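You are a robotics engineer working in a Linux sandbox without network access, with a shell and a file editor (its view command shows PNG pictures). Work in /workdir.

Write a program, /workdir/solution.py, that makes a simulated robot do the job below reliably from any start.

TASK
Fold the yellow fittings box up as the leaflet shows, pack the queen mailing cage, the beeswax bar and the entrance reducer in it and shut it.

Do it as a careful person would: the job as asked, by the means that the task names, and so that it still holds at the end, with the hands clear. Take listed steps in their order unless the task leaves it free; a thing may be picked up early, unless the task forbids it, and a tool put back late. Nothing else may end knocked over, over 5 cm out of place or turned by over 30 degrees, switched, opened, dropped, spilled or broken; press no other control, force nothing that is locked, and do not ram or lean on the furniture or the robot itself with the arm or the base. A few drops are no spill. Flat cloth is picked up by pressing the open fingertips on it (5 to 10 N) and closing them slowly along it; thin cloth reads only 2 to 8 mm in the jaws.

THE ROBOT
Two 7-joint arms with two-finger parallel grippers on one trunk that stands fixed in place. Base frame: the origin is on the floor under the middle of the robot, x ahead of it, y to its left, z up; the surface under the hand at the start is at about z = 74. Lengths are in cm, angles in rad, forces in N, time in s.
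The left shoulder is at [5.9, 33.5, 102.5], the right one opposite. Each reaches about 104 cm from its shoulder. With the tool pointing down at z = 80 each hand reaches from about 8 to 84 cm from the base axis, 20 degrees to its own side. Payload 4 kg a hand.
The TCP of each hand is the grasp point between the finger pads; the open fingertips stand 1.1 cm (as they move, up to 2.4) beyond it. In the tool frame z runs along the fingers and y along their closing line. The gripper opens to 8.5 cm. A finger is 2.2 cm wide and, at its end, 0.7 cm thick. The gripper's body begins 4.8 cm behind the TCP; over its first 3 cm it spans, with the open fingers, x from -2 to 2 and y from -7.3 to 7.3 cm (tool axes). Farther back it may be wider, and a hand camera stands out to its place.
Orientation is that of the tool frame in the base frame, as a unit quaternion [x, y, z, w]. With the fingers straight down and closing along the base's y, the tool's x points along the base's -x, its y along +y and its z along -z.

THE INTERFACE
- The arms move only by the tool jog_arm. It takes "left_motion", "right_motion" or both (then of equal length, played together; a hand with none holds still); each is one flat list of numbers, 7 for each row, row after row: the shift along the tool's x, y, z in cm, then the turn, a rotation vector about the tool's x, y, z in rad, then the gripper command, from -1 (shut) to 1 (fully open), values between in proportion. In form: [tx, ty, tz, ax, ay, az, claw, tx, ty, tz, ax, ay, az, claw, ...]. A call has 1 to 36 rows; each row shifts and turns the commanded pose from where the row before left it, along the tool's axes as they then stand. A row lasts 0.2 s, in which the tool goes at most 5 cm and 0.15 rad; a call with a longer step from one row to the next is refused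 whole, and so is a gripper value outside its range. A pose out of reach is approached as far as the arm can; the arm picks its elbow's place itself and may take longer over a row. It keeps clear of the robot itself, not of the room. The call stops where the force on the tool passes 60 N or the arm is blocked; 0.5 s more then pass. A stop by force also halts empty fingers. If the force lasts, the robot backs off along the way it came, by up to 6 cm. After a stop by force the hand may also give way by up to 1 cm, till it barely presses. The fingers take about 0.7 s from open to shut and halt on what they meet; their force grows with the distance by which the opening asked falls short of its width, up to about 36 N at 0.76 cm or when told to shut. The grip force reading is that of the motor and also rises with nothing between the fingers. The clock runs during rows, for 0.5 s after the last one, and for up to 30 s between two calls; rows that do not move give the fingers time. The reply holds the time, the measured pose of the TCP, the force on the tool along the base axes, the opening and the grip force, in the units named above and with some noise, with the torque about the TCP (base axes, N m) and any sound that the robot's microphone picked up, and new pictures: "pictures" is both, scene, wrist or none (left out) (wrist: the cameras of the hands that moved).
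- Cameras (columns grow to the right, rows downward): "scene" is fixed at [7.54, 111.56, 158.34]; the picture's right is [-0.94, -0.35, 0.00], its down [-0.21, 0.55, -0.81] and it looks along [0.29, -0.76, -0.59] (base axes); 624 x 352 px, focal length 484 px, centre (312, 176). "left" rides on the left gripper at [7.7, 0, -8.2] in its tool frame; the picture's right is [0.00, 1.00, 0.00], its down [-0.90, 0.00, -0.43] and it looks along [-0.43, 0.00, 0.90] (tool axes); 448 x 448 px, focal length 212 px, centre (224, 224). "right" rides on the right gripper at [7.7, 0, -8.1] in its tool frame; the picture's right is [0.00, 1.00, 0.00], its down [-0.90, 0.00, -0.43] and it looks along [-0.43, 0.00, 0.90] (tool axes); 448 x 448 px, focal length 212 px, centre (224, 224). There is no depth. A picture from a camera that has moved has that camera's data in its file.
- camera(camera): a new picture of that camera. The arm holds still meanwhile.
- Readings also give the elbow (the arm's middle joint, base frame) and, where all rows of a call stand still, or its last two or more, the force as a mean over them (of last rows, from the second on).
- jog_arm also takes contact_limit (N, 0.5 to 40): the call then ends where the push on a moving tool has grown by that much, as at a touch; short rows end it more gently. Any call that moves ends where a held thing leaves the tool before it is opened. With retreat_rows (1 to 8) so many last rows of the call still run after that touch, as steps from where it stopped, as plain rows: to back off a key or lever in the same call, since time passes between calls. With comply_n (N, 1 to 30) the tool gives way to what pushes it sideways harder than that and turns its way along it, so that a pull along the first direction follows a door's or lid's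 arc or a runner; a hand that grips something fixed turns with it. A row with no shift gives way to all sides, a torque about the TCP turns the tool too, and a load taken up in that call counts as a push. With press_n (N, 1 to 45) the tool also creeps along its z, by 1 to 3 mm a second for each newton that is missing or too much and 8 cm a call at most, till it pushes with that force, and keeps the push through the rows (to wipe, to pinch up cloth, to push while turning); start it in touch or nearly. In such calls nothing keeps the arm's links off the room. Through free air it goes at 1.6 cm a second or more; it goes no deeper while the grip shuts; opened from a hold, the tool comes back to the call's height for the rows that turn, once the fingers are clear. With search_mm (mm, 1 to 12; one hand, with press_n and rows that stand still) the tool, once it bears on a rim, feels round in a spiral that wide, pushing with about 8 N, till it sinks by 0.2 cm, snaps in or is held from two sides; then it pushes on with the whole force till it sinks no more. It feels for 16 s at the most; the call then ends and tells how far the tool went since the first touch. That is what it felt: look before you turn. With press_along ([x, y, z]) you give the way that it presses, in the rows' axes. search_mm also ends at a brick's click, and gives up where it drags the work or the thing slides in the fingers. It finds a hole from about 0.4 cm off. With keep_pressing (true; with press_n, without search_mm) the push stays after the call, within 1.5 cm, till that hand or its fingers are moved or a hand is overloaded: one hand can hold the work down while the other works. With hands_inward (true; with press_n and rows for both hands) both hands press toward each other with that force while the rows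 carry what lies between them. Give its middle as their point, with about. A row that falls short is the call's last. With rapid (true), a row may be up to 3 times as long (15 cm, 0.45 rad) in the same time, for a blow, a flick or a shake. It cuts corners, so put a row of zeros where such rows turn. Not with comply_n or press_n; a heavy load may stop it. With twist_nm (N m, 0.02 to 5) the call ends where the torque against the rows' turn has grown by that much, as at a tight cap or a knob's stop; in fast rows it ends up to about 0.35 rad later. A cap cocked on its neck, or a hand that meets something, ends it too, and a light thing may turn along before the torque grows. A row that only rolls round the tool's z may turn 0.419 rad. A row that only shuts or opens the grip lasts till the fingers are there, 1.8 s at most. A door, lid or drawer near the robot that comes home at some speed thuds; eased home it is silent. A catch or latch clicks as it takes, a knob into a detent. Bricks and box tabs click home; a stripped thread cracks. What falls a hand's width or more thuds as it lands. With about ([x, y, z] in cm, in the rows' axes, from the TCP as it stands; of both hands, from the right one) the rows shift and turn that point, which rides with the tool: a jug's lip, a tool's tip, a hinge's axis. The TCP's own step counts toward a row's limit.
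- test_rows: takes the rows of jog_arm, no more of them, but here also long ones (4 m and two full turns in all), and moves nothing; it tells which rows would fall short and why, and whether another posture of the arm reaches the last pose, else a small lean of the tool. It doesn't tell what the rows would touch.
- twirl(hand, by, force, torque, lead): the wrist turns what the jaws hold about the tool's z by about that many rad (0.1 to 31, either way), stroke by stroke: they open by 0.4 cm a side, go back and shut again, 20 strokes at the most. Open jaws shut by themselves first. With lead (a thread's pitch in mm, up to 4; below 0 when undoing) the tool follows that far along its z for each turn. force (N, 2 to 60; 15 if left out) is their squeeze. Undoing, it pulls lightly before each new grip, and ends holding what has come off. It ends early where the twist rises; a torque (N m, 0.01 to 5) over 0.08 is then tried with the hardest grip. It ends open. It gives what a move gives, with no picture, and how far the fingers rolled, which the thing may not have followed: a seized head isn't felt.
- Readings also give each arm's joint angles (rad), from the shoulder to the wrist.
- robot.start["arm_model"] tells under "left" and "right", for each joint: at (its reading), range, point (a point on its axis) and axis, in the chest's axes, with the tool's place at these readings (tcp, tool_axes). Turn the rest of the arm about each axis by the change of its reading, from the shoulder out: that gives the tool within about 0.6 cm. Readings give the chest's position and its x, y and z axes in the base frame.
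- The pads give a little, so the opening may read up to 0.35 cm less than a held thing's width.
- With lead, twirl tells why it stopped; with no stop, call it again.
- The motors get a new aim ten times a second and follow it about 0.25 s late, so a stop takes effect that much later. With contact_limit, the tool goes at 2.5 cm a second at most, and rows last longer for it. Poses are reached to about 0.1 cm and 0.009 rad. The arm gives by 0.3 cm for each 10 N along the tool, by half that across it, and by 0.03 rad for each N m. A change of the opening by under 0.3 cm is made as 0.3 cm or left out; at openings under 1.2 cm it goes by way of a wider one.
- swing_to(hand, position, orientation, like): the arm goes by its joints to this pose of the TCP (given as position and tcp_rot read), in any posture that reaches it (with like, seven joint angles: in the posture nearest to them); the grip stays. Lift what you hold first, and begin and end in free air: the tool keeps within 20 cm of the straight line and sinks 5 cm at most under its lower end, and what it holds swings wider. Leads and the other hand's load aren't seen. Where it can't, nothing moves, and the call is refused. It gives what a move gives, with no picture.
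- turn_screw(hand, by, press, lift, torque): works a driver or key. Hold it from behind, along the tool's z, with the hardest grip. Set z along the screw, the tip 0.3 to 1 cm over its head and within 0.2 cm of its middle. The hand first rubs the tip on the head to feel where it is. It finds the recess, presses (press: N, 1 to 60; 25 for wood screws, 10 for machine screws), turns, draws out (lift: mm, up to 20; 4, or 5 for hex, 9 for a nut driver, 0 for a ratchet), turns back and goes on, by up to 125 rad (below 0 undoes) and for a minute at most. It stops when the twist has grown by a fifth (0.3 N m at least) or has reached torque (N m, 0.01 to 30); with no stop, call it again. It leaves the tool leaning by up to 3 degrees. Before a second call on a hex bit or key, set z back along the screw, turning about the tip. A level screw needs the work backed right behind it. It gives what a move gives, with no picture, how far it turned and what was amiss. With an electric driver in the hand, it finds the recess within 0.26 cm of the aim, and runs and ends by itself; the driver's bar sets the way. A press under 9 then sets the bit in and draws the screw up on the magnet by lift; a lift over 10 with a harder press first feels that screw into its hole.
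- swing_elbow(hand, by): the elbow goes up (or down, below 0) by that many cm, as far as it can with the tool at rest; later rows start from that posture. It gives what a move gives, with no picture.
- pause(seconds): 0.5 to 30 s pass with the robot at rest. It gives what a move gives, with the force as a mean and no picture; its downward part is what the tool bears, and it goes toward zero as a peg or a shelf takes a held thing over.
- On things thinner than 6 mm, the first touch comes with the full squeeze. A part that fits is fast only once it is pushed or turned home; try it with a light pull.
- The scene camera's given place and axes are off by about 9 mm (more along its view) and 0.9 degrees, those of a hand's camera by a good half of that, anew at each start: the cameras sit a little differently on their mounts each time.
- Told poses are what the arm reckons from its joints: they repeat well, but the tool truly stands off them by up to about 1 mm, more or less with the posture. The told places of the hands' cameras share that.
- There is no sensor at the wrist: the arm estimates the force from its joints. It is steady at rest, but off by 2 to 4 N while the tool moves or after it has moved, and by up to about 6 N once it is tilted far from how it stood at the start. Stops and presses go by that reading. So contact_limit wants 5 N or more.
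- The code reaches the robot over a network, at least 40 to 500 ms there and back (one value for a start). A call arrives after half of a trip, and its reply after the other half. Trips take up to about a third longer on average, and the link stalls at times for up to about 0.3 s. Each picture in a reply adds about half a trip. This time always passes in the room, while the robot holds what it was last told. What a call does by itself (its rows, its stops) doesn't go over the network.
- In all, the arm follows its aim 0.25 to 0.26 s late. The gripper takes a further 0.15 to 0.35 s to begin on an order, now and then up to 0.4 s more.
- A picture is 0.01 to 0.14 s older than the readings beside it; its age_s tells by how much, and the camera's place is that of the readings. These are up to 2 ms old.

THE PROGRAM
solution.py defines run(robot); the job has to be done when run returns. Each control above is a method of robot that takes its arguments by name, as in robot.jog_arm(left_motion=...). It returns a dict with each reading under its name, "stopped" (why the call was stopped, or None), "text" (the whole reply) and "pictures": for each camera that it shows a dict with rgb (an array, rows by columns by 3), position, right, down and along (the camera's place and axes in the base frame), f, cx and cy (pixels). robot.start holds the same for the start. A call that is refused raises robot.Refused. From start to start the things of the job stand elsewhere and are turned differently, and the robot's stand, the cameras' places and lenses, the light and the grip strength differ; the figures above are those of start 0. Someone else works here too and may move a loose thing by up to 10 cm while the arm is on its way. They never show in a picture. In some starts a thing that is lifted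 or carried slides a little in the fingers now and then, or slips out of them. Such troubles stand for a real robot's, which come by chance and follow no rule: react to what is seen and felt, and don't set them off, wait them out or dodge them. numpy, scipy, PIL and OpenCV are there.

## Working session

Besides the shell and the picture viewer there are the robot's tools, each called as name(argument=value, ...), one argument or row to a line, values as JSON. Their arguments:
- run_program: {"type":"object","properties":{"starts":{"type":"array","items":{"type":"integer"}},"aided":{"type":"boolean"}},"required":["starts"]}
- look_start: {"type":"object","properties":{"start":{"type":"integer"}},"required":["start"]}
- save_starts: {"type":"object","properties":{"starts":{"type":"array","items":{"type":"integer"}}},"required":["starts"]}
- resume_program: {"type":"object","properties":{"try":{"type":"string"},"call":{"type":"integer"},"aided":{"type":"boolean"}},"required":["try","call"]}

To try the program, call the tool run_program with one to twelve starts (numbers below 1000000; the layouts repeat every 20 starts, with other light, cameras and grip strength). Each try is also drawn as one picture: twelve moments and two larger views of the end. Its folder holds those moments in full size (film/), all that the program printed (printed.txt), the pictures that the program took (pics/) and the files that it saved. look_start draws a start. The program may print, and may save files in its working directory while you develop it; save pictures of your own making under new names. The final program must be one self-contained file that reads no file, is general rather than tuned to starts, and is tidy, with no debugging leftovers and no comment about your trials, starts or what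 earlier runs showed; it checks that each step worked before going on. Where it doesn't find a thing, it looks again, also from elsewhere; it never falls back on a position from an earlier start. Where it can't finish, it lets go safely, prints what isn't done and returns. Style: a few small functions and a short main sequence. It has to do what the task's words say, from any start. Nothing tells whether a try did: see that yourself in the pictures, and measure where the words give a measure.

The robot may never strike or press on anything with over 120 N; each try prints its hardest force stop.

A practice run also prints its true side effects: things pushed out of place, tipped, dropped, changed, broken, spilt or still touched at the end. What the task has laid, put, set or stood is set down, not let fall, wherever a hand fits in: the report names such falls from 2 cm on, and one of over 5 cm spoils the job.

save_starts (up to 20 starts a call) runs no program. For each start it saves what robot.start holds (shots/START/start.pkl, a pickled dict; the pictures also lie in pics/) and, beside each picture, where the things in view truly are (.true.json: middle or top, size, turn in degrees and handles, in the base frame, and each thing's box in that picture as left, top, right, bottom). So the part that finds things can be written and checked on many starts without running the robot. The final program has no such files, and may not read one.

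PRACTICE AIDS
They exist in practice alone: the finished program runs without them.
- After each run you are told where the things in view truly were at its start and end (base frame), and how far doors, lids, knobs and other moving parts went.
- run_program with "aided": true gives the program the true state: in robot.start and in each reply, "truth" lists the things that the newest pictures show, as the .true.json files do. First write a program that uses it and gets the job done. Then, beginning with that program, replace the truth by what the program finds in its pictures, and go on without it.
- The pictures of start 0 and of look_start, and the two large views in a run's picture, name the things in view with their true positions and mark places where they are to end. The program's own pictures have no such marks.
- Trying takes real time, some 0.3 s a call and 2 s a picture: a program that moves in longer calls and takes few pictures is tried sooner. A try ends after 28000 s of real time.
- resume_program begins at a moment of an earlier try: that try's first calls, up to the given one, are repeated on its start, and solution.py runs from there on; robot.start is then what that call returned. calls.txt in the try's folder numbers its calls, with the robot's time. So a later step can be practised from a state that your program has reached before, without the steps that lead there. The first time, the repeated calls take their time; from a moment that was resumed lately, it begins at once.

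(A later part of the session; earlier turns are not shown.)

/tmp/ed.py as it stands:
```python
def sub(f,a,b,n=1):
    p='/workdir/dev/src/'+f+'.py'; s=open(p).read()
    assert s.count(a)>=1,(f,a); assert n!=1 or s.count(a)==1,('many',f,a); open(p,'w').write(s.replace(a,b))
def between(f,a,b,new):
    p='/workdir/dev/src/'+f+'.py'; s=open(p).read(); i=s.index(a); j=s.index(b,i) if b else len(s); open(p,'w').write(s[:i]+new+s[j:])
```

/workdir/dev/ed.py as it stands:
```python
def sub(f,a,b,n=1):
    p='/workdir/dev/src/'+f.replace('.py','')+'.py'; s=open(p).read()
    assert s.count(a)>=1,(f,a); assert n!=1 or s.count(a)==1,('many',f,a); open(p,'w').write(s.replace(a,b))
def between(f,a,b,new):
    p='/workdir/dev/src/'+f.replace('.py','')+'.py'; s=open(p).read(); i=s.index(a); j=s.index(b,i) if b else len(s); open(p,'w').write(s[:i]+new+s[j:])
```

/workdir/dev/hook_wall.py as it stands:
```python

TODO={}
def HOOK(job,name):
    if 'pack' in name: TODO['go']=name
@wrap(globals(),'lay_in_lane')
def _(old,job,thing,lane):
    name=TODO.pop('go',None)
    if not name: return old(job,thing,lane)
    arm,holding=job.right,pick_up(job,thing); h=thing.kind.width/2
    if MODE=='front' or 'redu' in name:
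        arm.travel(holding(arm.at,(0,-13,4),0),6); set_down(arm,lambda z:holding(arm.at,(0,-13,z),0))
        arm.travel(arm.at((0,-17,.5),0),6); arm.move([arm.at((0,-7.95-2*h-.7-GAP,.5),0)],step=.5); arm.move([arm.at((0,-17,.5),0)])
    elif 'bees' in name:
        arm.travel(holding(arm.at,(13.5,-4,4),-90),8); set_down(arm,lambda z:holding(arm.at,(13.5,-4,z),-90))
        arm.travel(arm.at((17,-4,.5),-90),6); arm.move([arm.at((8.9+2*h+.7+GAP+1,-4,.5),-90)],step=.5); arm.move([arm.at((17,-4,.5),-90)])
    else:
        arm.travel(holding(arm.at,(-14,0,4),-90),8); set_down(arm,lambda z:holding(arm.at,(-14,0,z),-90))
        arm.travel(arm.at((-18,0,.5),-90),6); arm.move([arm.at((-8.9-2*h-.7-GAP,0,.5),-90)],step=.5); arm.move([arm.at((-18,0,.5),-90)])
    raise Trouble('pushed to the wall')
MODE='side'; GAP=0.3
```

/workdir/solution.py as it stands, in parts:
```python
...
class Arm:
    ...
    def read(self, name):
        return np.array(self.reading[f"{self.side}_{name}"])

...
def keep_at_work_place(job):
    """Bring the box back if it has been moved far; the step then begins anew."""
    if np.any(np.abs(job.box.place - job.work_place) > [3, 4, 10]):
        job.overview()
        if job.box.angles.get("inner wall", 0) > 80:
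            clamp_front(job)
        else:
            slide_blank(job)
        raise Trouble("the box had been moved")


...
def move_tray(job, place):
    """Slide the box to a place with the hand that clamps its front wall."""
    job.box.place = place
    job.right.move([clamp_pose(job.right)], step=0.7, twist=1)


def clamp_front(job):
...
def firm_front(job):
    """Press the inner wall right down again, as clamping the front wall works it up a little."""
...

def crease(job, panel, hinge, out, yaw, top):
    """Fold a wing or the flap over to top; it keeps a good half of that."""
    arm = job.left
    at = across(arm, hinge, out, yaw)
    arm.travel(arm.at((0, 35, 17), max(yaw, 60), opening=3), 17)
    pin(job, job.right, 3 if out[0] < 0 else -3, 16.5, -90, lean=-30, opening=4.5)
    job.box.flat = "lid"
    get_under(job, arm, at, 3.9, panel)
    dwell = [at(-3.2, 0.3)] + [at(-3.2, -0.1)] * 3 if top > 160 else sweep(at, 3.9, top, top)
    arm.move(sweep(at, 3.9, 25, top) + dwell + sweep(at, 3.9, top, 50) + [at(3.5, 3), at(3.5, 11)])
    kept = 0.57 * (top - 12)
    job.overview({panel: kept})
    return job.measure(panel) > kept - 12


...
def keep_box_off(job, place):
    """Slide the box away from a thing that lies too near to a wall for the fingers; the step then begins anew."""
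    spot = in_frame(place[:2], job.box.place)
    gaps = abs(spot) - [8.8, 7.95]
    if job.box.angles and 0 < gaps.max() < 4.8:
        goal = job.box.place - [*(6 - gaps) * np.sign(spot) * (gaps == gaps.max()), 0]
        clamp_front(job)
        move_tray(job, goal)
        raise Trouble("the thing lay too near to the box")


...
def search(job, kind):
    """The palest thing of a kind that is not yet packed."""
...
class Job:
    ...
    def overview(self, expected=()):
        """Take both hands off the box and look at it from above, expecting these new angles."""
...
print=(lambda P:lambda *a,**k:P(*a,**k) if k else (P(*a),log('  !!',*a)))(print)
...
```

resume_program(
  try="074_start431",
  call=492,
  aided=true,
)

```text
start 431: the program ran to its end; ended at 1586 s after 301 calls; force stops 0; side effects: none; picture: runs/080_start431/film.png
truly, at the start (base frame, cm): yellow fittings box middle [43.8, 11.0, 74.1], turned 28.0 degrees; queen mailing cage middle [42.5, -15.1, 75.0], turned -83.0 degrees; yellow fittings box inside top [43.8, 11.2, 74.3], turned 28.0 degrees; beeswax bar middle [62.2, -10.3, 74.9], turned -44.0 degrees; entrance reducer middle [52.9, -15.4, 74.9], turned -81.0 degrees; yellow fittings box right side middle [53.7, 16.2, 74.1], turned to 0.0 degrees (shut 90.0, open 0.0); yellow fittings box right back ear middle [49.0, 25.0, 74.1], turned to 0.0 degrees (shut 90.0, open 0.0); yellow fittings box right front ear middle [58.4, 7.1, 74.1], turned to -0.0 degrees (shut 90.0, open 0.0); yellow fittings box back wall middle [39.2, 20.0, 74.1], turned to -0.0 degrees (shut 90.0, open 0.0); yellow fittings box front wall middle [48.5, 2.1, 74.1], turned to -0.0 degrees (shut 90.0, open 0.0); yellow fittings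 box wall top middle [49.8, -0.3, 74.1], turned to -0.0 degrees (shut 90.0, open 0.0); yellow fittings box right lid wing middle [43.5, 33.3, 74.1], turned to 0.0 degrees (shut 90.0, open 0.0); fittings box leaflet middle [78.3, 18.5, 87.3], turned -97.0 degrees; yellow fittings box inner wall middle [51.0, -2.7, 74.1], turned to 0.0 degrees (shut 90.0, open 0.0); yellow fittings box lid middle [34.8, 28.4, 74.1], turned to -0.0 degrees (shut 90.0, open 0.0); yellow fittings box left side middle [34.0, 5.9, 74.1], turned to 0.0 degrees (shut 90.0, open 0.0)
truly, at the end (base frame, cm): yellow fittings box inside top [44.0, 20.3, 74.3], turned 0.0 degrees; yellow fittings box wall top middle [44.0, 12.8, 79.0], turned to 81.6 degrees (shut 90.0, open 0.0); yellow fittings box front wall middle [44.0, 12.5, 76.6], turned to 89.5 degrees (shut 90.0, open 0.0); yellow fittings box inner wall middle [44.0, 13.2, 76.7], turned to 97.5 degrees (shut 90.0, open 0.0); yellow fittings box lid flap middle [44.0, 13.7, 76.6], turned to 85.7 degrees (shut 90.0, open 0.0); yellow fittings box lid middle [44.0, 20.9, 78.8], turned to 94.0 degrees (shut 90.0, open 0.0); yellow fittings box back wall middle [43.9, 27.9, 76.6], turned to 87.4 degrees (shut 90.0, open 0.0); yellow fittings box right lid wing middle [52.2, 20.7, 76.9], turned to 88.4 degrees (shut 90.0, open 0.0); yellow fittings box right side middle [52.6, 20.2, 76.6], turned to 89.5 degrees (shut 90.0, open 0.0); yellow fittings box left lid wing middle [35.7, 20.6, 76.9], turned to 88.4 degrees (shut 90.0, open 0.0); yellow fittings box left side middle [35.3, 20.1, 76.6], turned to 89.5 degrees (shut 90.0, open 0.0); fittings box leaflet middle [78.3, 18.5, 87.3], turned -97.0 degrees
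truly, parts that move: yellow fittings box right side turns from 90 (shut) to 0 (open) degrees: 0 at the start, 0 to 159.8 on the way, 89.5 at the end; yellow fittings box right back ear turns from 90 (shut) to 0 (open) degrees: 0 at the start, -73.5 to 90.1 on the way, 89.5 at the end; yellow fittings box right front ear turns from 90 (shut) to 0 (open) degrees: -0 at the start, -73.5 to 107 on the way, 89.6 at the end; yellow fittings box back wall turns from 90 (shut) to 0 (open) degrees: -0 at the start, -1.7 to 90.5 on the way, 87.4 at the end; yellow fittings box front wall turns from 90 (shut) to 0 (open) degrees: -0 at the start, -0.1 to 92.5 on the way, 89.5 at the end; yellow fittings box wall top turns from 90 (shut) to 0 (open) degrees: -0 at the start, -0 to 91.7 on the way, 81.6 at the end; yellow fittings box right lid wing turns from 90 (shut) to 0 (open) degrees: 0 at the start, 0 to 112.8 on the way, 88.4 at the end; yellow fittings box inner wall turns from 90 (shut) to 0 (open) degrees: 0 at the start, 0 to 120.1 on the way, 97.5 at the end
pack: pushed to the wall
pack: the thing lay too near to the box
pack: pushed to the wall
pack: the thing lay too near to the box
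pack: pushed to the wall
pack: the thing lay too near to the box
shut_lid: the box had been moved
```

```bash
cd /workdir && cat runs/080_start431/log.txt
```

```text
0 pack the queen mailing: 1:q0.2b0.1 2:q0.1 => TROUBLE
  !! pack: pushed to the wall
31 pack the queen mailing: 4:b0.2 5:b0.0 6:q0.5 7:q0.2 => TROUBLE
  !! pack: the thing lay too near to the box
62 pack the queen mailing: 10:b0.1 11:b0.1 12:b0.3 13: 14:b0.2 15:q0.1 16:q0.1 18:
91 pack the beeswax bar: 19:b0.1 20:b0.1 => TROUBLE
  !! pack: pushed to the wall
120 pack the beeswax bar: 22: 23:b0.4 24:b0.2 => TROUBLE
  !! pack: the thing lay too near to the box
148 pack the beeswax bar: 27: 28:b0.5 29:b0.2 31:
169 pack the entrance redu: 32:e0.1 33:e0.2 => TROUBLE
  !! pack: pushed to the wall
198 pack the entrance redu: 35:e0.4 36:e0.2 => TROUBLE
  !! pack: the thing lay too near to the box
223 pack the entrance redu: 39:e0.5 40:e0.1 42:e0.1
242 shut the lid: => TROUBLE
  !! shut_lid: the box had been moved
272 shut the lid: BW=25,LID=9/8(48 q0.66) BW=86/87,LID=95/94(49 q0.95) NW=81(49 q0.95) FW=64/88(49 q0.96)
DONE
t 1586 rms [0.06 0.13 0.24]
```

```bash
cd /workdir && python3 - <<'E'
exec(open('/workdir/dev/ed.py').read())
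sub('g_rest','''        goal = job.box.place - [*(6 - gaps) * np.sign(spot) * (gaps == gaps.max()), 0]
        clamp_front(job)
        move_tray(job, goal)
''','''        shift_tray(job, job.box.place - [*(6 - gaps) * np.sign(spot) * (gaps == gaps.max()), 0])
''')
sub('f_steps','''> 80:
            clamp_front(job)
        else:''','''> 80:
            shift_tray(job, job.work_place)
        else:''')
sub('f_steps','''def crease(job, panel''','''def shift_tray(job, place):
    """Take the box by its front wall, slide it to a place and leave it there with that wall home."""
    clamp_front(job)
    move_tray(job, place)
    job.overview()
    firm_front(job)


def crease(job, panel''')
E
dev/mk3 '"pack the queen"' None None runs/074_start431/state_492.pk && cat dev/hook_wall.py >> solution.py
```

```text
(no output)
```

resume_program(
  try="074_start431",
  call=492,
  aided=true,
)

```text
start 431: the program ran to its end; ended at 1725 s after 374 calls; force stops 0; side effects: none; picture: runs/081_start431/film.png
truly, at the start (base frame, cm): yellow fittings box middle [43.8, 11.0, 74.1], turned 28.0 degrees; queen mailing cage middle [42.5, -15.1, 75.0], turned -83.0 degrees; yellow fittings box inside top [43.8, 11.2, 74.3], turned 28.0 degrees; beeswax bar middle [62.2, -10.3, 74.9], turned -44.0 degrees; entrance reducer middle [52.9, -15.4, 74.9], turned -81.0 degrees; yellow fittings box right side middle [53.7, 16.2, 74.1], turned to 0.0 degrees (shut 90.0, open 0.0); yellow fittings box right back ear middle [49.0, 25.0, 74.1], turned to 0.0 degrees (shut 90.0, open 0.0); yellow fittings box right front ear middle [58.4, 7.1, 74.1], turned to -0.0 degrees (shut 90.0, open 0.0); yellow fittings box back wall middle [39.2, 20.0, 74.1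], turned to -0.0 degrees (shut 90.0, open 0.0); yellow fittings box front wall middle [48.5, 2.1, 74.1], turned to -0.0 degrees (shut 90.0, open 0.0); yellow fittings box wall top middle [49.8, -0.3, 74.1], turned to -0.0 degrees (shut 90.0, open 0.0); yellow fittings box right lid wing middle [43.5, 33.3, 74.1], turned to 0.0 degrees (shut 90.0, open 0.0); fittings box leaflet middle [78.3, 18.5, 87.3], turned -97.0 degrees; yellow fittings box inner wall middle [51.0, -2.7, 74.1], turned to 0.0 degrees (shut 90.0, open 0.0); yellow fittings box lid middle [34.8, 28.4, 74.1], turned to -0.0 degrees (shut 90.0, open 0.0); yellow fittings box left side middle [34.0, 5.9, 74.1], turned to 0.0 degrees (shut 90.0, open 0.0)
truly, at the end (base frame, cm): yellow fittings box inside top [44.0, 19.6, 74.3], turned 0.0 degrees; yellow fittings box wall top middle [44.0, 12.1, 78.9], turned to 92.3 degrees (shut 90.0, open 0.0); yellow fittings box front wall middle [44.0, 11.8, 76.6], turned to 89.4 degrees (shut 90.0, open 0.0); yellow fittings box inner wall middle [44.0, 12.5, 76.6], turned to 86.9 degrees (shut 90.0, open 0.0); yellow fittings box lid flap middle [44.0, 12.9, 76.5], turned to 85.1 degrees (shut 90.0, open 0.0); yellow fittings box lid middle [44.0, 20.2, 78.7], turned to 94.5 degrees (shut 90.0, open 0.0); yellow fittings box right side middle [52.7, 19.5, 76.6], turned to 89.7 degrees (shut 90.0, open 0.0); yellow fittings box back wall middle [44.0, 27.2, 76.6], turned to 87.5 degrees (shut 90.0, open 0.0); yellow fittings box left lid wing middle [35.7, 19.9, 76.9], turned to 87.9 degrees (shut 90.0, open 0.0); yellow fittings box left side middle [35.3, 19.4, 76.6], turned to 89.6 degrees (shut 90.0, open 0.0); fittings box leaflet middle [78.3, 18.5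, 87.3], turned -97.0 degrees
truly, parts that move: yellow fittings box right side turns from 90 (shut) to 0 (open) degrees: 0 at the start, 0 to 89.7 on the way, 89.7 at the end; yellow fittings box right back ear turns from 90 (shut) to 0 (open) degrees: 0 at the start, 0 to 90 on the way, 89.4 at the end; yellow fittings box right front ear turns from 90 (shut) to 0 (open) degrees: -0 at the start, -0 to 90.1 on the way, 89.6 at the end; yellow fittings box back wall turns from 90 (shut) to 0 (open) degrees: -0 at the start, -0 to 90.5 on the way, 87.5 at the end; yellow fittings box front wall turns from 90 (shut) to 0 (open) degrees: -0 at the start, -0 to 90.6 on the way, 89.4 at the end; yellow fittings box wall top turns from 90 (shut) to 0 (open) degrees: -0 at the start, -0 to 93.7 on the way, 92.3 at the end; yellow fittings box right lid wing turns from 90 (shut) to 0 (open) degrees: 0 at the start, 0 to 89.6 on the way, 87.8 at the end; yellow fittings box inner wall turns from 90 (shut) to 0 (open) degrees: 0 at the start, 0 to 92.6 on the way, 86.9 at the end
pack: pushed to the wall
pack: the thing lay too near to the box
pack: pushed to the wall
pack: the thing lay too near to the box
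pack: pushed to the wall
pack: the thing lay too near to the box
letting go: right hand out of reach, approached as far as the arm can: row 9 (row 9: joint 4 at its end (1 is at the shoulder); short by 0.8 cm and 0.0 rad)
shut_lid: the box had been moved
```

```bash
cd /workdir && cat runs/081_start431/log.txt; dev/mk3
```

```text
0 pack the queen mailing: 1:q0.2b0.0 2:q0.1 => TROUBLE
  !! pack: pushed to the wall
31 pack the queen mailing: 4:b0.0 5:b0.1 6:q0.5 7:q0.2 => TROUBLE
  !! pack: the thing lay too near to the box
80 pack the queen mailing: 12:b0.1 13:b0.1 14:b0.3 15: 16:b0.1 17:q0.2 18:q0.1 20:q!43,19
109 pack the beeswax bar: 21:b0.1 22:b0.1 => TROUBLE
  !! pack: pushed to the wall
138 pack the beeswax bar: 24: 25:b!59,15 26: => TROUBLE
  !! pack: the thing lay too near to the box
183 pack the beeswax bar: 31: 32:b0.5 33:b0.2 35:
204 pack the entrance redu: 36:e0.2 37:e0.2 => TROUBLE
  !! pack: pushed to the wall
234 pack the entrance redu: 39:e0.4 40:e0.1 => TROUBLE
  !! pack: the thing lay too near to the box
  !! letting go: right hand out of reach, approached as far as the arm can: row 9 (row 9: joint 4 at its end (1 is at the shoulder); short by 0.8 cm and 0.0 rad)
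277 pack the entrance redu: 45:e0.3 46:e0.1 48:e0.2
296 shut the lid: => TROUBLE
  !! shut_lid: the box had been moved
345 shut the lid: BW=25,LID=9/8(56 q0.66) BW=86/88,LID=95/94(57 q0.95) NW=101/88(57 q0.96) FW=80/88(57 q0.96)
DONE
t 1724 rms [0.08 0.12 0.24]
```

run_program(
  starts=[439,422,434],
  aided=true,
)

```text
start 439: the program ran to its end; ended at 1385 s after 594 calls; force stops 0; side effects: none; picture: runs/082_start439/film.png
truly, at the start (base frame, cm): yellow fittings box middle [43.4, 14.1, 74.1], turned -15.0 degrees; queen mailing cage middle [43.5, -12.7, 75.0], turned 53.0 degrees; yellow fittings box inside top [43.5, 14.2, 74.3], turned -15.0 degrees; beeswax bar middle [60.6, -10.8, 74.9], turned -135.0 degrees; entrance reducer middle [57.0, -19.0, 74.9], turned -9.0 degrees; yellow fittings box back wall middle [46.0, 23.8, 74.1], turned to -0.0 degrees (shut 90.0, open 0.0); yellow fittings box right back ear middle [56.7, 20.9, 74.1], turned to 0.0 degrees (shut 90.0, open 0.0); yellow fittings box lid middle [48.4, 33.0, 74.1], turned to 0.0 degrees (shut 90.0, open 0.0); yellow fittings box right lid wing middle [58.2, 30.8, 74.1], turned to 0.0 degrees (shut 90.0, open 0.0); yellow fittings box right side middle [54.1, 11.2, 74.1], turned to 0.0 degrees (shut 90.0, open 0.0); yellow fittings box left back ear middle [35.3, 26.5, 74.1], turned to 0.0 degrees (shut 90.0, open 0.0); yellow fittings box left lid wing middle [38.8, 35.9, 74.1], turned to 0.0 degrees (shut 90.0, open 0.0); yellow fittings box left side middle [32.7, 16.9, 74.1], turned to 0.0 degrees (shut 90.0, open 0.0); yellow fittings box lid flap middle [50.7, 41.8, 74.1], turned to 0.0 degrees (shut 90.0, open 0.0); yellow fittings box front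 wall middle [40.9, 4.3, 74.1], turned to -0.0 degrees (shut 90.0, open 0.0); yellow fittings box right front ear middle [51.5, 1.3, 74.1], turned to -0.0 degrees (shut 90.0, open 0.0)
truly, at the end (base frame, cm): yellow fittings box inside top [44.3, 20.1, 74.3], turned 0.0 degrees; yellow fittings box wall top middle [44.3, 12.6, 78.9], turned to 90.7 degrees (shut 90.0, open 0.0); yellow fittings box front wall middle [44.3, 12.2, 76.6], turned to 89.4 degrees (shut 90.0, open 0.0); yellow fittings box lid flap middle [44.3, 13.4, 76.6], turned to 85.5 degrees (shut 90.0, open 0.0); yellow fittings box lid middle [44.3, 20.6, 78.7], turned to 94.2 degrees (shut 90.0, open 0.0); yellow fittings box back wall middle [44.3, 27.7, 76.6], turned to 87.4 degrees (shut 90.0, open 0.0); yellow fittings box right lid wing middle [52.6, 20.4, 76.9], turned to 88.1 degrees (shut 90.0, open 0.0); yellow fittings box right side middle [53.0, 19.9, 76.6], turned to 89.5 degrees (shut 90.0, open 0.0); yellow fittings box left lid wing middle [36.0, 20.4, 76.9], turned to 88.1 degrees (shut 90.0, open 0.0); yellow fittings box left side middle [35.6, 19.9, 76.6], turned to 89.5 degrees (shut 90.0, open 0.0); fittings box leaflet middle [82.5, 17.7, 87.3], turned -100.0 degrees; wedge middle [41.7, 79.0, 79.1], turned -90.0 degrees; slotted separator middle [54.0, 78.5, 78.7], turned -90.0 degrees; follower board middle [59.0, 78.5, 81.7], turned -90.0 degrees; board rack middle [56.5, 78.5, 76.1], turned -90.0 degrees
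truly, parts that move: yellow fittings box back wall turns from 90 (shut) to 0 (open) degrees: -0 at the start, -1.5 to 90.5 on the way, 87.4 at the end; yellow fittings box right back ear turns from 90 (shut) to 0 (open) degrees: 0 at the start, -75.8 to 90.1 on the way, 89.4 at the end; yellow fittings box lid turns from 90 (shut) to 0 (open) degrees: 0 at the start, -0.5 to 94.2 on the way, 94.2 at the end; yellow fittings box right lid wing turns from 90 (shut) to 0 (open) degrees: 0 at the start, 0 to 109.8 on the way, 88.1 at the end; yellow fittings box right side turns from 90 (shut) to 0 (open) degrees: 0 at the start, 0 to 160.2 on the way, 89.5 at the end; yellow fittings box left back ear turns from 90 (shut) to 0 (open) degrees: 0 at the start, -66.5 to 89.4 on the way, 89.4 at the end; yellow fittings box left lid wing turns from 90 (shut) to 0 (open) degrees: 0 at the start, 0 to 109.5 on the way, 88.1 at the end; yellow fittings box left side turns from 90 (shut) to 0 (open) degrees: 0 at the start, 0 to 157.7 on the way, 89.5 at the end
pack: stopped in row 4 (right hand): the held thing left the tool; the commanded pose is now the measured one

start 422: the program ran to its end; ended at 1312 s after 596 calls; force stops 0; side effects: none; picture: runs/082_start422/film.png
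truly, at the start (base frame, cm): yellow fittings box middle [47.1, 25.6, 74.1], turned -9.0 degrees; queen mailing cage middle [42.2, -8.5, 75.0], turned 167.0 degrees; yellow fittings box inside top [47.1, 25.7, 74.3], turned -9.0 degrees; beeswax bar middle [42.8, 0.0, 74.9], turned 92.0 degrees; entrance reducer middle [63.9, -2.1, 74.9], turned -123.0 degrees; yellow fittings box back wall middle [48.7, 35.5, 74.1], turned to -0.0 degrees (shut 90.0, open 0.0); yellow fittings box right back ear middle [59.6, 33.7, 74.1], turned to 0.0 degrees (shut 90.0, open 0.0); yellow fittings box lid middle [50.3, 44.9, 74.1], turned to 0.0 degrees (shut 90.0, open 0.0); yellow fittings box right lid wing middle [60.2, 43.6, 74.1], turned to 0.0 degrees (shut 90.0, open 0.0); yellow fittings box right side middle [58.0, 23.8, 74.1], turned to 0.0 degrees (shut 90.0, open 0.0); yellow fittings box left back ear middle [37.8, 37.2, 74.1], turned to 0.0 degrees (shut 90.0, open 0.0); yellow fittings box left lid wing middle [40.4, 46.8, 74.1], turned to 0.0 degrees (shut 90.0, open 0.0); yellow fittings box lid flap middle [51.7, 53.9, 74.1], turned to 0.0 degrees (shut 90.0, open 0.0); yellow fittings box left side middle [36.2, 27.3, 74.1], turned to 0.0 degrees (shut 90.0, open 0.0); fittings box leaflet middle [80.0, 40.5, 87.3], turned -74.0 degrees; yellow fittings box inner wall middle [44.6, 10.2, 74.1], turned to 0.0 degrees (shut 90.0, open 0.0)
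truly, at the end (base frame, cm): yellow fittings box inside top [44.1, 20.1, 74.3], turned -1.0 degrees; yellow fittings box wall top middle [44.0, 12.6, 79.0], turned to 90.6 degrees (shut 90.0, open 0.0); yellow fittings box front wall middle [44.0, 12.2, 76.6], turned to 89.4 degrees (shut 90.0, open 0.0); yellow fittings box inner wall middle [44.0, 12.9, 76.6], turned to 88.6 degrees (shut 90.0, open 0.0); yellow fittings box lid flap middle [44.0, 13.4, 76.7], turned to 85.9 degrees (shut 90.0, open 0.0); yellow fittings box lid middle [44.1, 20.6, 78.8], turned to 93.7 degrees (shut 90.0, open 0.0); yellow fittings box back wall middle [44.2, 27.7, 76.6], turned to 87.4 degrees (shut 90.0, open 0.0); yellow fittings box right lid wing middle [52.4, 20.3, 77.0], turned to 88.1 degrees (shut 90.0, open 0.0); yellow fittings box right side middle [52.8, 19.8, 76.6], turned to 89.4 degrees (shut 90.0, open 0.0); yellow fittings box left lid wing middle [35.9, 20.5, 77.0], turned to 88.1 degrees (shut 90.0, open 0.0); yellow fittings box left side middle [35.4, 20.0, 76.6], turned to 89.4 degrees (shut 90.0, open 0.0); fittings box leaflet middle [80.0, 40.5, 87.3], turned -74.0 degrees
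truly, parts that move: yellow fittings box back wall turns from 90 (shut) to 0 (open) degrees: -0 at the start, -1.9 to 90.5 on the way, 87.4 at the end; yellow fittings box right back ear turns from 90 (shut) to 0 (open) degrees: 0 at the start, -70.5 to 90.1 on the way, 89.4 at the end; yellow fittings box lid turns from 90 (shut) to 0 (open) degrees: 0 at the start, -0.8 to 93.7 on the way, 93.7 at the end; yellow fittings box right lid wing turns from 90 (shut) to 0 (open) degrees: 0 at the start, 0 to 108.2 on the way, 88.1 at the end; yellow fittings box right side turns from 90 (shut) to 0 (open) degrees: 0 at the start, 0 to 158.6 on the way, 89.4 at the end; yellow fittings box left back ear turns from 90 (shut) to 0 (open) degrees: 0 at the start, -73 to 89.4 on the way, 89.4 at the end; yellow fittings box left lid wing turns from 90 (shut) to 0 (open) degrees: 0 at the start, 0 to 109.5 on the way, 88.1 at the end; yellow fittings box lid flap turns from 90 (shut) to 0 (open) degrees: 0 at the start, 0 to 100.3 on the way, 85.9 at the end

start 434: the program ran to its end; ended at 1235 s after 595 calls; force stops 0; side effects: none; picture: runs/082_start434/film.png
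truly, at the start (base frame, cm): yellow fittings box middle [42.9, 17.8, 74.1], turned -26.0 degrees; queen mailing cage middle [46.0, -13.7, 75.0], turned 101.0 degrees; yellow fittings box inside top [42.9, 17.9, 74.3], turned -26.0 degrees; beeswax bar middle [63.9, -2.9, 74.9], turned 176.0 degrees; entrance reducer middle [43.9, -1.2, 75.2], turned 69.0 degrees; yellow fittings box back wall middle [47.3, 26.8, 74.1], turned to -0.0 degrees (shut 90.0, open 0.0); yellow fittings box right back ear middle [57.2, 21.9, 74.1], turned to 0.0 degrees (shut 90.0, open 0.0); yellow fittings box right side middle [52.8, 12.9, 74.1], turned to 0.0 degrees (shut 90.0, open 0.0); yellow fittings box lid middle [51.5, 35.4, 74.1], turned to 0.0 degrees (shut 90.0, open 0.0); yellow fittings box right lid wing middle [60.6, 31.3, 74.1], turned to 0.0 degrees (shut 90.0, open 0.0); yellow fittings box left back ear middle [37.3, 31.6, 74.1], turned to 0.0 degrees (shut 90.0, open 0.0); yellow fittings box left side middle [32.9, 22.6, 74.1], turned to -0.0 degrees (shut 90.0, open 0.0); yellow fittings box front wall middle [38.5, 8.7, 74.1], turned to -0.0 degrees (shut 90.0, open 0.0); yellow fittings box left lid wing middle [42.6, 40.1, 74.1], turned to 0.0 degrees (shut 90.0, open 0.0); yellow fittings box right front ear middle [48.3, 3.7, 74.1], turned to -0.0 degrees (shut 90.0, open 0.0); yellow fittings box wall top middle [37.3, 6.2, 74.1], turned to -0.0 degrees (shut 90.0, open 0.0)
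truly, at the end (base frame, cm): yellow fittings box inside top [43.5, 20.2, 74.3], turned -1.0 degrees; yellow fittings box wall top middle [43.4, 12.7, 78.9], turned to 91.8 degrees (shut 90.0, open 0.0); yellow fittings box front wall middle [43.4, 12.3, 76.6], turned to 89.4 degrees (shut 90.0, open 0.0); yellow fittings box inner wall middle [43.4, 13.0, 76.6], turned to 87.4 degrees (shut 90.0, open 0.0); yellow fittings box lid flap middle [43.4, 13.5, 76.4], turned to 84.8 degrees (shut 90.0, open 0.0); yellow fittings box lid middle [43.5, 20.7, 78.7], turned to 94.8 degrees (shut 90.0, open 0.0); yellow fittings box back wall middle [43.6, 27.8, 76.6], turned to 87.5 degrees (shut 90.0, open 0.0); yellow fittings box right side middle [52.2, 19.9, 76.6], turned to 89.6 degrees (shut 90.0, open 0.0); yellow fittings box right lid wing middle [51.8, 20.4, 76.8], turned to 88.0 degrees (shut 90.0, open 0.0); yellow fittings box left lid wing middle [35.2, 20.6, 76.8], turned to 87.9 degrees (shut 90.0, open 0.0); yellow fittings box left side middle [34.8, 20.2, 76.6], turned to 89.6 degrees (shut 90.0, open 0.0); fittings box leaflet middle [82.5, 25.0, 87.3], turned -81.0 degrees
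truly, parts that move: yellow fittings box back wall turns from 90 (shut) to 0 (open) degrees: -0 at the start, -1.3 to 90.5 on the way, 87.5 at the end; yellow fittings box right back ear turns from 90 (shut) to 0 (open) degrees: 0 at the start, -74.3 to 90.1 on the way, 89.4 at the end; yellow fittings box right side turns from 90 (shut) to 0 (open) degrees: 0 at the start, 0 to 160 on the way, 89.6 at the end; yellow fittings box lid turns from 90 (shut) to 0 (open) degrees: 0 at the start, -0.5 to 94.8 on the way, 94.8 at the end; yellow fittings box right lid wing turns from 90 (shut) to 0 (open) degrees: 0 at the start, 0 to 108.4 on the way, 88 at the end; yellow fittings box left back ear turns from 90 (shut) to 0 (open) degrees: 0 at the start, -73.4 to 89.4 on the way, 89.4 at the end; yellow fittings box left side turns from 90 (shut) to 0 (open) degrees: -0 at the start, -0 to 159.7 on the way, 89.6 at the end; yellow fittings box front wall turns from 90 (shut) to 0 (open) degrees: -0 at the start, -0.1 to 92.5 on the way, 89.4 at the end
```

```bash
cd /workdir && for d in runs/082_*; do echo == $d; cat $d/log.txt | cut -c1-170; done
```

```text
== runs/082_start422
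   wide search [46.72 25.53 -9.79] q 0.45
0 find the blank:
   calib [47.08 25.64 -9.3 ] err [-0.02  0.06 -0.08] [-0.42 -0.03  2.19 -0.23  0.24  0.11] [0.96, 0.99, 0.81, 0.97]
   calib [47.02 25.47 -9.34] err [-0.08 -0.11 -0.13] [-0.05  0.26  0.51  0.06 -0.08  0.2 ] [0.96, 0.96, 0.93, 0.96]
2 survey the table:
   work [44. 20.  0.] [-0.06 -0.16  0.  ]
39 clear the blank's way: 3:q0.3b0.2 4:q0.2b0.1 => False
62 clear the blank's way: 5:q0.2b0.4 5:e0.2 6:b0.5 6:e0.0 7: 7:e0.1 8:q0.1b0.3 8:
71 slide the blank to the: [ 3.1  5.7 -9.4]
100 fold up the near side: NS=24/25(14 q0.93) NS=88(16 q0.86)
142 fold up the far side: FS=29/29(19 q0.73) FS=86/87(21 q0.86)
182 fold in the front ears: NFE=82/82(25 q0.93) FFE=79/82(25 q0.93)
   241 heard: click, click
205 roll the front wall ov: FW=4/11,WT=23/14(28 q0.67)
250 fold in the back ears: NBE=88(33 q0.74) FBE=87/84(33 q0.74)
282 raise the back wall: BW=27/26,LID=8/9(35 q0.75)
310 lay the lid back: BW=6,LID=4/4(37 q0.71)
333 crease the flap: FLA=33/34(40 q0.88) FLA=50/51(42 q0.70)
372 crease the far wing: FW=29/30(45 q0.78) FW=88/89(47 q0.70)
409 crease the near wing: NW=-5/0(50 q0.80) NW=22/24(52 q0.78) NW=88/90(54 q0.67)
463 stand the lid up: BW=26/27,LID=10/8(56 q0.66)
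491 press the front wall h:
501 pack the queen mailing: 58:q0.2b0.2 59:q0.2b0.4 61:q0.2
524 pack the beeswax bar: 62:b0.5 63:b0.3 65:q0.3b!49,18
547 pack the entrance redu: 66:e0.2 67:e0.1 69:e0.0
568 shut the lid: BW=24,LID=11/8(71 q0.65) BW=87/87,LID=94/94(72 q0.93) NW=92(72 q0.92) FW=63/88(72 q0.91)
DONE
t 1312 rms [0.05 0.11 0.12]
== runs/082_start434
   wide search [ 42.86  16.94 -25.76] q 0.52
0 find the blank:
   calib [ 42.85  17.79 -25.71] err [-0.01  0.01  0.14] [-0.28  0.    1.06 -0.28 -0.05 -0.26] [0.96, 0.99, 0.92, 0.98]
   calib [ 42.81  17.69 -25.74] err [-0.05 -0.09  0.11] [ 0.5   0.27 -0.36  0.26  0.07 -0.19] [0.94, 0.95, 0.87, 0.9]
2 survey the table:
   work [44. 20.  0.] [-0.04 -0.1   0.  ]
35 clear the blank's way: 3:q0.4b0.1 3:e0.1 4:e0.2 => False
60 clear the blank's way: 5:q0.5b0.3 6:b0.1 => False
83 clear the blank's way: 7:q0.4b0.1 7:e0.2 8:q0.2 8:e0.2 9: 9: 10:q0.1b0.3 10:
92 slide the blank to the: [ -1.   -2.2 -25.5]
120 fold up the near side: NS=27/26(16 q0.94) NS=82(18 q0.95)
159 fold up the far side: FS=28/28(21 q0.65) FS=84/85(23 q0.94)
199 fold in the front ears: NFE=81/82(27 q0.94) FFE=79/81(27 q0.94)
   255 heard: click, click
223 roll the front wall ov: FW=4/10,WT=23/13(30 q0.67)
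264 fold in the back ears: NBE=88(35 q0.79) FBE=86/85(35 q0.79)
295 raise the back wall: BW=30/29,LID=2/4(37 q0.79)
323 lay the lid back: BW=8,LID=-1/1(39 q0.76)
346 crease the flap: FLA=33/33(42 q0.94) FLA=49/50(44 q0.75)
384 crease the far wing: FW=31/31(47 q0.83) FW=88/89(49 q0.76)
420 crease the near wing: NW=21/25(52 q0.83) NW=87/90(54 q0.74)
  467 look55 [45.04 20.97  0.6 ] moved [ 0.41 -0.02  0.4 ] err [0.36 0.06 0.54] q 0.73
  490 look56 [43.94 20.17  0.43] moved [-0.06  0.17  0.43] err [0.37 0.14 0.8 ] q 0.72
462 stand the lid up: BW=30/31,LID=5/4(56 q0.73)
  495 look57 [43.87 20.12  0.64] moved [0.31 0.05 0.87] err [0.31 0.08 1.01] q 0.68
490 press the front wall h:
500 pack the queen mailing: 58:q0.4b0.1 59:q0.2b0.2 61:q0.1
523 pack the beeswax bar: 62:b0.1 63:b0.2 65:q0.2b0.2
544 pack the entrance redu: 66:e0.2 67:e0.0 69:e0.1
567 shut the lid: BW=29,LID=4/4(71 q0.70) BW=85/88,LID=96/95(72 q0.92) NW=80(72 q0.91) FW=67/88(72 q0.92)
DONE
t 1234 rms [0.09 0.08 0.29]
== runs/082_start439
   wide search [ 43.96  15.24 -14.59] q 0.47
0 find the blank:
   calib [ 43.44  14.14 -14.56] err [-0.    0.08 -0.02] [-0.43 -0.37  2.09 -0.07  0.02  0.13] [0.98, 0.99, 0.97, 0.98]
   calib [ 43.44  13.96 -14.7 ] err [ 0.   -0.1  -0.16] [-0.16 -0.54  0.65  0.74 -0.92 -0.37] [0.99, 0.98, 0.96, 0.98]
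2 survey the table:
   work [44. 20.  0.] [ 0.01 -0.18  0.  ]
39 clear the blank's way: 3:q0.2b0.2 3:e0.2 4:q0.3b0.2 4:e0.3 5:q0.2 5:e0.3 6:q0.2 6:e0.2
50 slide the blank to the: [ -0.6  -5.9 -14.6]
78 fold up the near side: NS=26/25(12 q0.94) NS=85(14 q0.95)
117 fold up the far side: FS=30/30(17 q0.74) FS=88/89(19 q0.93)
157 fold in the front ears: NFE=83/81(23 q0.93) FFE=82/82(23 q0.93)
   215 heard: click, click
180 roll the front wall ov: FW=4/10,WT=22/13(26 q0.66)
224 fold in the back ears: NBE=87(31 q0.70) FBE=89/86(31 q0.71)
255 raise the back wall: BW=29/28,LID=6/7(33 q0.73)
283 lay the lid back: BW=6,LID=3/4(35 q0.71)
306 crease the flap: FLA=34/33(38 q0.96) FLA=49/50(40 q0.70)
344 crease the far wing: FW=30/30(43 q0.78) FW=88/89(45 q0.70)
381 crease the near wing: NW=24/27(48 q0.80) NW=88/90(50 q0.68)
422 stand the lid up: BW=28/28,LID=8/7(52 q0.67)
450 press the front wall h:
460 pack the queen mailing: 54:q0.2b0.2 55:q0.1b0.2 57:q0.2
483 pack the beeswax bar: 58:b0.2 59:b0.2 => TROUBLE
  !! pack: stopped in row 4 (right hand): the held thing left the tool; the commanded pose is now the measured one
501 pack the beeswax bar: 61:q0.3 62:b0.1 63:b0.4 65:q0.2b0.3
  557 look68 [44.23 19.66 -0.16] moved [ 0.26 -0.3   0.41] err [-0.02 -0.13 -0.05] q 0.48
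544 pack the entrance redu: 66:e0.2 67:e0.2 69:e0.0
565 shut the lid: BW=27,LID=8/7(71 q0.62) BW=88/87,LID=94/94(72 q0.94) NW=78(72 q0.93) FW=67/88(72 q0.92)
DONE
t 1384 rms [0.06 0.12 0.2 ]
```

```bash
cd /workdir && dev/mk3 final && cp solution.py dev/final_v4.py && wc -l solution.py && awk 'length>120{print FILENAME": "FNR}' solution.py; grep -n -i "debug\|trial\b\|truth\|open(\|pickle\|start [0-9]" solution.py; python3 -m pyflakes solution.py 2>&1 | head; python3 - <<'E'
import re,ast
s=open('/workdir/solution.py').read()
t=ast.parse(s)
for n in ast.walk(t):
    if isinstance(n,(ast.FunctionDef,ast.ClassDef)) and len(re.findall(r'\b'+n.name+r'\b',s))<2: print('unused',n.name)
for n in t.body:
    if isinstance(n,ast.Assign):
        for x in ast.walk(n.targets[0]):
            if isinstance(x,ast.Name) and len(re.findall(r'\b'+x.id+r'\b',s))<2: print('unused',x.id)
print([ (m.start(), len(re.search(r'\n*$',s[:m.start()])[0])) for m in re.finditer(r'^# -----',s,re.M)])
print(max((n.end_lineno-n.lineno,n.name) for n in ast.walk(t) if isinstance(n,ast.FunctionDef)))
E
grep -n "  # " solution.py
```

```text
1312 solution.py
201:        def misfit(trial):
202:            points = rim_points(solids_at(trial))[0]
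206:            return np.append(weights * np.sign(gaps) * np.sqrt(np.log1p((2 * gaps) ** 2)), (trial - guess) / slack)
371:        values = fit(views, lambda trial: self.solids(trial[:3], zip(names, trial[3:])),
python3.13: No module named pyflakes
unused run
[(1021, 3), (4750, 3), (10597, 3), (19154, 3), (28006, 3), (41150, 3), (43219, 3), (50137, 3), (55966, 3)]
(28, 'shut_lid')
136:        yellow = np.maximum(red - blue, 3 * (red - 200)).clip(0)  # or white with glare
426:        self.mount, self.offset = np.zeros(6), np.zeros(3)  # the errors of its camera's place and of its told poses
488:                self.swivel = SWIVEL[self.side] - 0.6 * self.sign  # the elbow is kept farther in from now on
1224:        self.tried, self.filled = set(), []  # the lanes that a thing was carried toward, and those that are packed
1225:        self.misses = []  # the places of grasps that failed
```

run_program(
  starts=[500,501,502,503,504,505,506,507,508,509],
)

```text
start 500: the program ran to its end; ended at 1269 s after 582 calls; force stops 0; side effects: none; picture: runs/083_start500/film.png
truly, at the start (base frame, cm): yellow fittings box middle [41.7, 14.8, 74.1], turned 17.0 degrees; queen mailing cage middle [33.3, -14.4, 75.0], turned -122.0 degrees; yellow fittings box inside top [41.7, 15.0, 74.3], turned 17.0 degrees; beeswax bar middle [42.2, -12.7, 74.9], turned -73.0 degrees; entrance reducer middle [70.0, -4.1, 74.9], turned -130.0 degrees; yellow fittings box inner wall middle [46.2, 0.0, 74.1], turned to 0.0 degrees (shut 90.0, open 0.0); yellow fittings box wall top middle [45.4, 2.6, 74.1], turned to -0.0 degrees (shut 90.0, open 0.0); yellow fittings box back wall middle [38.8, 24.5, 74.1], turned to -0.0 degrees (shut 90.0, open 0.0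); yellow fittings box right side middle [52.3, 18.0, 74.1], turned to 0.0 degrees (shut 90.0, open 0.0); yellow fittings box right back ear middle [49.4, 27.6, 74.1], turned to 0.0 degrees (shut 90.0, open 0.0); yellow fittings box front wall middle [44.6, 5.2, 74.1], turned to -0.0 degrees (shut 90.0, open 0.0); yellow fittings box left side middle [31.1, 11.7, 74.1], turned to 0.0 degrees (shut 90.0, open 0.0); yellow fittings box left back ear middle [28.3, 21.3, 74.1], turned to 0.0 degrees (shut 90.0, open 0.0); yellow fittings box right front ear middle [55.3, 8.2, 74.1], turned to -0.0 degrees (shut 90.0, open 0.0); yellow fittings box left front ear middle [34.1, 1.9, 74.1], turned to -0.0 degrees (shut 90.0, open 0.0); yellow fittings box lid middle [36.1, 33.6, 74.1], turned to 0.0 degrees (shut 90.0, open 0.0)
truly, at the end (base frame, cm): yellow fittings box inside top [44.1, 20.0, 74.3], turned -1.0 degrees; yellow fittings box wall top middle [44.0, 12.4, 78.9], turned to 91.8 degrees (shut 90.0, open 0.0); yellow fittings box front wall middle [44.0, 12.1, 76.6], turned to 89.4 degrees (shut 90.0, open 0.0); yellow fittings box inner wall middle [44.0, 12.8, 76.6], turned to 87.4 degrees (shut 90.0, open 0.0); yellow fittings box lid flap middle [44.0, 13.3, 76.4], turned to 84.6 degrees (shut 90.0, open 0.0); yellow fittings box lid middle [44.1, 20.5, 78.6], turned to 95.0 degrees (shut 90.0, open 0.0); yellow fittings box back wall middle [44.2, 27.6, 76.6], turned to 87.5 degrees (shut 90.0, open 0.0); yellow fittings box right side middle [52.8, 19.7, 76.6], turned to 89.7 degrees (shut 90.0, open 0.0); yellow fittings box right lid wing middle [52.4, 20.1, 76.8], turned to 87.9 degrees (shut 90.0, open 0.0); yellow fittings box left lid wing middle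 [35.8, 20.4, 76.8], turned to 87.9 degrees (shut 90.0, open 0.0); yellow fittings box left side middle [35.4, 19.9, 76.6], turned to 89.7 degrees (shut 90.0, open 0.0); fittings box leaflet middle [80.8, 27.5, 87.3], turned -94.0 degrees
truly, parts that move: yellow fittings box inner wall turns from 90 (shut) to 0 (open) degrees: 0 at the start, -0.5 to 120.6 on the way, 87.4 at the end; yellow fittings box wall top turns from 90 (shut) to 0 (open) degrees: -0 at the start, -0 to 94.7 on the way, 91.8 at the end; yellow fittings box back wall turns from 90 (shut) to 0 (open) degrees: -0 at the start, -1.5 to 90.5 on the way, 87.5 at the end; yellow fittings box right side turns from 90 (shut) to 0 (open) degrees: 0 at the start, 0 to 159.9 on the way, 89.7 at the end; yellow fittings box right back ear turns from 90 (shut) to 0 (open) degrees: 0 at the start, -74.4 to 90.1 on the way, 89.4 at the end; yellow fittings box front wall turns from 90 (shut) to 0 (open) degrees: -0 at the start, -0.1 to 91.7 on the way, 89.4 at the end; yellow fittings box left side turns from 90 (shut) to 0 (open) degrees: 0 at the start, 0 to 159.8 on the way, 89.7 at the end; yellow fittings box left back ear turns from 90 (shut) to 0 (open) degrees: 0 at the start, -74.2 to 89.4 on the way, 89.4 at the end
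pack: the thing is not between the fingers
The box is folded, packed and shut.

start 501: the program ran to its end; ended at 1288 s after 583 calls; force stops 1, the hardest at 60 N; side effects: none; picture: runs/083_start501/film.png
truly, at the start (base frame, cm): yellow fittings box middle [37.9, 11.3, 74.1], turned 6.0 degrees; queen mailing cage middle [59.7, -7.0, 75.0], turned 42.0 degrees; yellow fittings box inside top [37.9, 11.5, 74.3], turned 6.0 degrees; beeswax bar middle [41.8, -13.8, 74.9], turned 21.0 degrees; entrance reducer middle [31.3, -18.1, 74.9], turned 115.0 degrees; yellow fittings box right back ear middle [47.8, 22.5, 74.1], turned to 0.0 degrees (shut 90.0, open 0.0); yellow fittings box right side middle [48.9, 12.5, 74.1], turned to 0.0 degrees (shut 90.0, open 0.0); fittings box leaflet middle [73.9, 23.1, 87.3], turned -101.0 degrees; yellow fittings box right lid wing middle [45.7, 32.2, 74.1], turned to 0.0 degrees (shut 90.0, open 0.0); yellow fittings box back wall middle [36.8, 21.3, 74.1], turned to -0.0 degrees (shut 90.0, open 0.0); yellow fittings box right front ear middle [50.0, 2.4, 74.1], turned to -0.0 degrees (shut 90.0, open 0.0); yellow fittings box lid middle [35.8, 30.8, 74.1], turned to 0.0 degrees (shut 90.0, open 0.0); yellow fittings box inner wall middle [39.6, -4.1, 74.1], turned to 0.0 degrees (shut 90.0, open 0.0); yellow fittings box front wall middle [39.0, 1.3, 74.1], turned to -0.0 degrees (shut 90.0, open 0.0); yellow fittings box wall top middle [39.3, -1.4, 74.1], turned to -0.0 degrees (shut 90.0, open 0.0); yellow fittings box left back ear middle [25.8, 20.1, 74.1], turned to 0.0 degrees (shut 90.0, open 0.0)
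truly, at the end (base frame, cm): yellow fittings box inside top [42.0, 20.1, 74.3], turned -1.0 degrees; yellow fittings box wall top middle [41.9, 12.6, 79.0], turned to 90.4 degrees (shut 90.0, open 0.0); yellow fittings box front wall middle [41.9, 12.3, 76.6], turned to 89.4 degrees (shut 90.0, open 0.0); yellow fittings box inner wall middle [41.9, 13.0, 76.6], turned to 88.8 degrees (shut 90.0, open 0.0); yellow fittings box lid flap middle [41.9, 13.4, 76.6], turned to 85.6 degrees (shut 90.0, open 0.0); yellow fittings box lid middle [42.0, 20.7, 78.8], turned to 94.1 degrees (shut 90.0, open 0.0); yellow fittings box back wall middle [42.1, 27.7, 76.6], turned to 87.4 degrees (shut 90.0, open 0.0); yellow fittings box right lid wing middle [50.3, 20.3, 76.9], turned to 88.1 degrees (shut 90.0, open 0.0); yellow fittings box right side middle [50.7, 19.8, 76.6], turned to 89.5 degrees (shut 90.0, open 0.0); yellow fittings box left lid wing middle [33.7, 20.6, 76.9], turned to 88.2 degrees (shut 90.0, open 0.0); yellow fittings box left side middle [33.3, 20.1, 76.6], turned to 89.5 degrees (shut 90.0, open 0.0); fittings box leaflet middle [73.9, 23.1, 87.3], turned -101.0 degrees; follower board middle [49.0, 78.5, 81.7], turned -90.0 degrees; slotted separator middle [44.0, 78.5, 78.7], turned -90.0 degrees; board rack middle [46.5, 78.5, 76.1], turned -90.0 degrees
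truly, parts that move: yellow fittings box right back ear turns from 90 (shut) to 0 (open) degrees: 0 at the start, -73.2 to 90.1 on the way, 89.4 at the end; yellow fittings box right side turns from 90 (shut) to 0 (open) degrees: 0 at the start, 0 to 159.6 on the way, 89.5 at the end; yellow fittings box right lid wing turns from 90 (shut) to 0 (open) degrees: 0 at the start, 0 to 110.2 on the way, 88.1 at the end; yellow fittings box back wall turns from 90 (shut) to 0 (open) degrees: -0 at the start, -1.5 to 90.5 on the way, 87.4 at the end; yellow fittings box right front ear turns from 90 (shut) to 0 (open) degrees: -0 at the start, -73.2 to 105.8 on the way, 89.6 at the end; yellow fittings box lid turns from 90 (shut) to 0 (open) degrees: 0 at the start, -0.6 to 94.1 on the way, 94.1 at the end; yellow fittings box inner wall turns from 90 (shut) to 0 (open) degrees: 0 at the start, 0 to 119.1 on the way, 88.8 at the end; yellow fittings box front wall turns from 90 (shut) to 0 (open) degrees: -0 at the start, -0.1 to 92.4 on the way, 89.4 at the end
fold_side: stopped in row 7 (left hand): the force on the tool passed its limit at 60 N (the readings are from after the stop); the commanded pose is now the measured one
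The box is folded, packed and shut.

start 502: the program ran to its end; ended at 1264 s after 588 calls; force stops 0; side effects: none; picture: runs/083_start502/film.png
truly, at the start (base frame, cm): yellow fittings box middle [47.1, 25.6, 74.1], turned -9.0 degrees; queen mailing cage middle [42.2, -8.5, 75.0], turned 167.0 degrees; yellow fittings box inside top [47.1, 25.7, 74.3], turned -9.0 degrees; beeswax bar middle [42.8, 0.0, 74.9], turned 92.0 degrees; entrance reducer middle [63.9, -2.1, 74.9], turned -123.0 degrees; yellow fittings box back wall middle [48.7, 35.5, 74.1], turned to -0.0 degrees (shut 90.0, open 0.0); yellow fittings box right back ear middle [59.6, 33.7, 74.1], turned to 0.0 degrees (shut 90.0, open 0.0); yellow fittings box right side middle [58.0, 23.8, 74.1], turned to 0.0 degrees (shut 90.0, open 0.0); yellow fittings box right lid wing middle [60.2, 43.6, 74.1], turned to 0.0 degrees (shut 90.0, open 0.0); yellow fittings box lid middle [50.3, 44.9, 74.1], turned to 0.0 degrees (shut 90.0, open 0.0); yellow fittings box left back ear middle [37.8, 37.2, 74.1], turned to 0.0 degrees (shut 90.0, open 0.0); yellow fittings box left side middle [36.2, 27.3, 74.1], turned to 0.0 degrees (shut 90.0, open 0.0); yellow fittings box front wall middle [45.5, 15.6, 74.1], turned to -0.0 degrees (shut 90.0, open 0.0); yellow fittings box right front ear middle [56.3, 13.7, 74.1], turned to -0.0 degrees (shut 90.0, open 0.0); fittings box leaflet middle [80.0, 40.5, 87.3], turned -74.0 degrees; yellow fittings box left lid wing middle [40.4, 46.8, 74.1], turned to 0.0 degrees (shut 90.0, open 0.0)
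truly, at the end (base frame, cm): yellow fittings box inside top [43.7, 19.4, 74.3], turned 0.0 degrees; yellow fittings box wall top middle [43.7, 11.9, 78.9], turned to 91.7 degrees (shut 90.0, open 0.0); yellow fittings box front wall middle [43.7, 11.6, 76.6], turned to 89.4 degrees (shut 90.0, open 0.0); yellow fittings box lid flap middle [43.7, 12.7, 76.5], turned to 85.0 degrees (shut 90.0, open 0.0); yellow fittings box lid middle [43.8, 20.0, 78.7], turned to 94.5 degrees (shut 90.0, open 0.0); yellow fittings box right lid wing middle [52.0, 19.7, 76.9], turned to 87.9 degrees (shut 90.0, open 0.0); yellow fittings box right side middle [52.4, 19.2, 76.6], turned to 89.6 degrees (shut 90.0, open 0.0); yellow fittings box back wall middle [43.8, 27.0, 76.6], turned to 87.5 degrees (shut 90.0, open 0.0); yellow fittings box left lid wing middle [35.5, 19.8, 76.9], turned to 87.9 degrees (shut 90.0, open 0.0); yellow fittings box left side middle [35.1, 19.3, 76.6], turned to 89.6 degrees (shut 90.0, open 0.0); fittings box leaflet middle [80.0, 40.5, 87.3], turned -74.0 degrees
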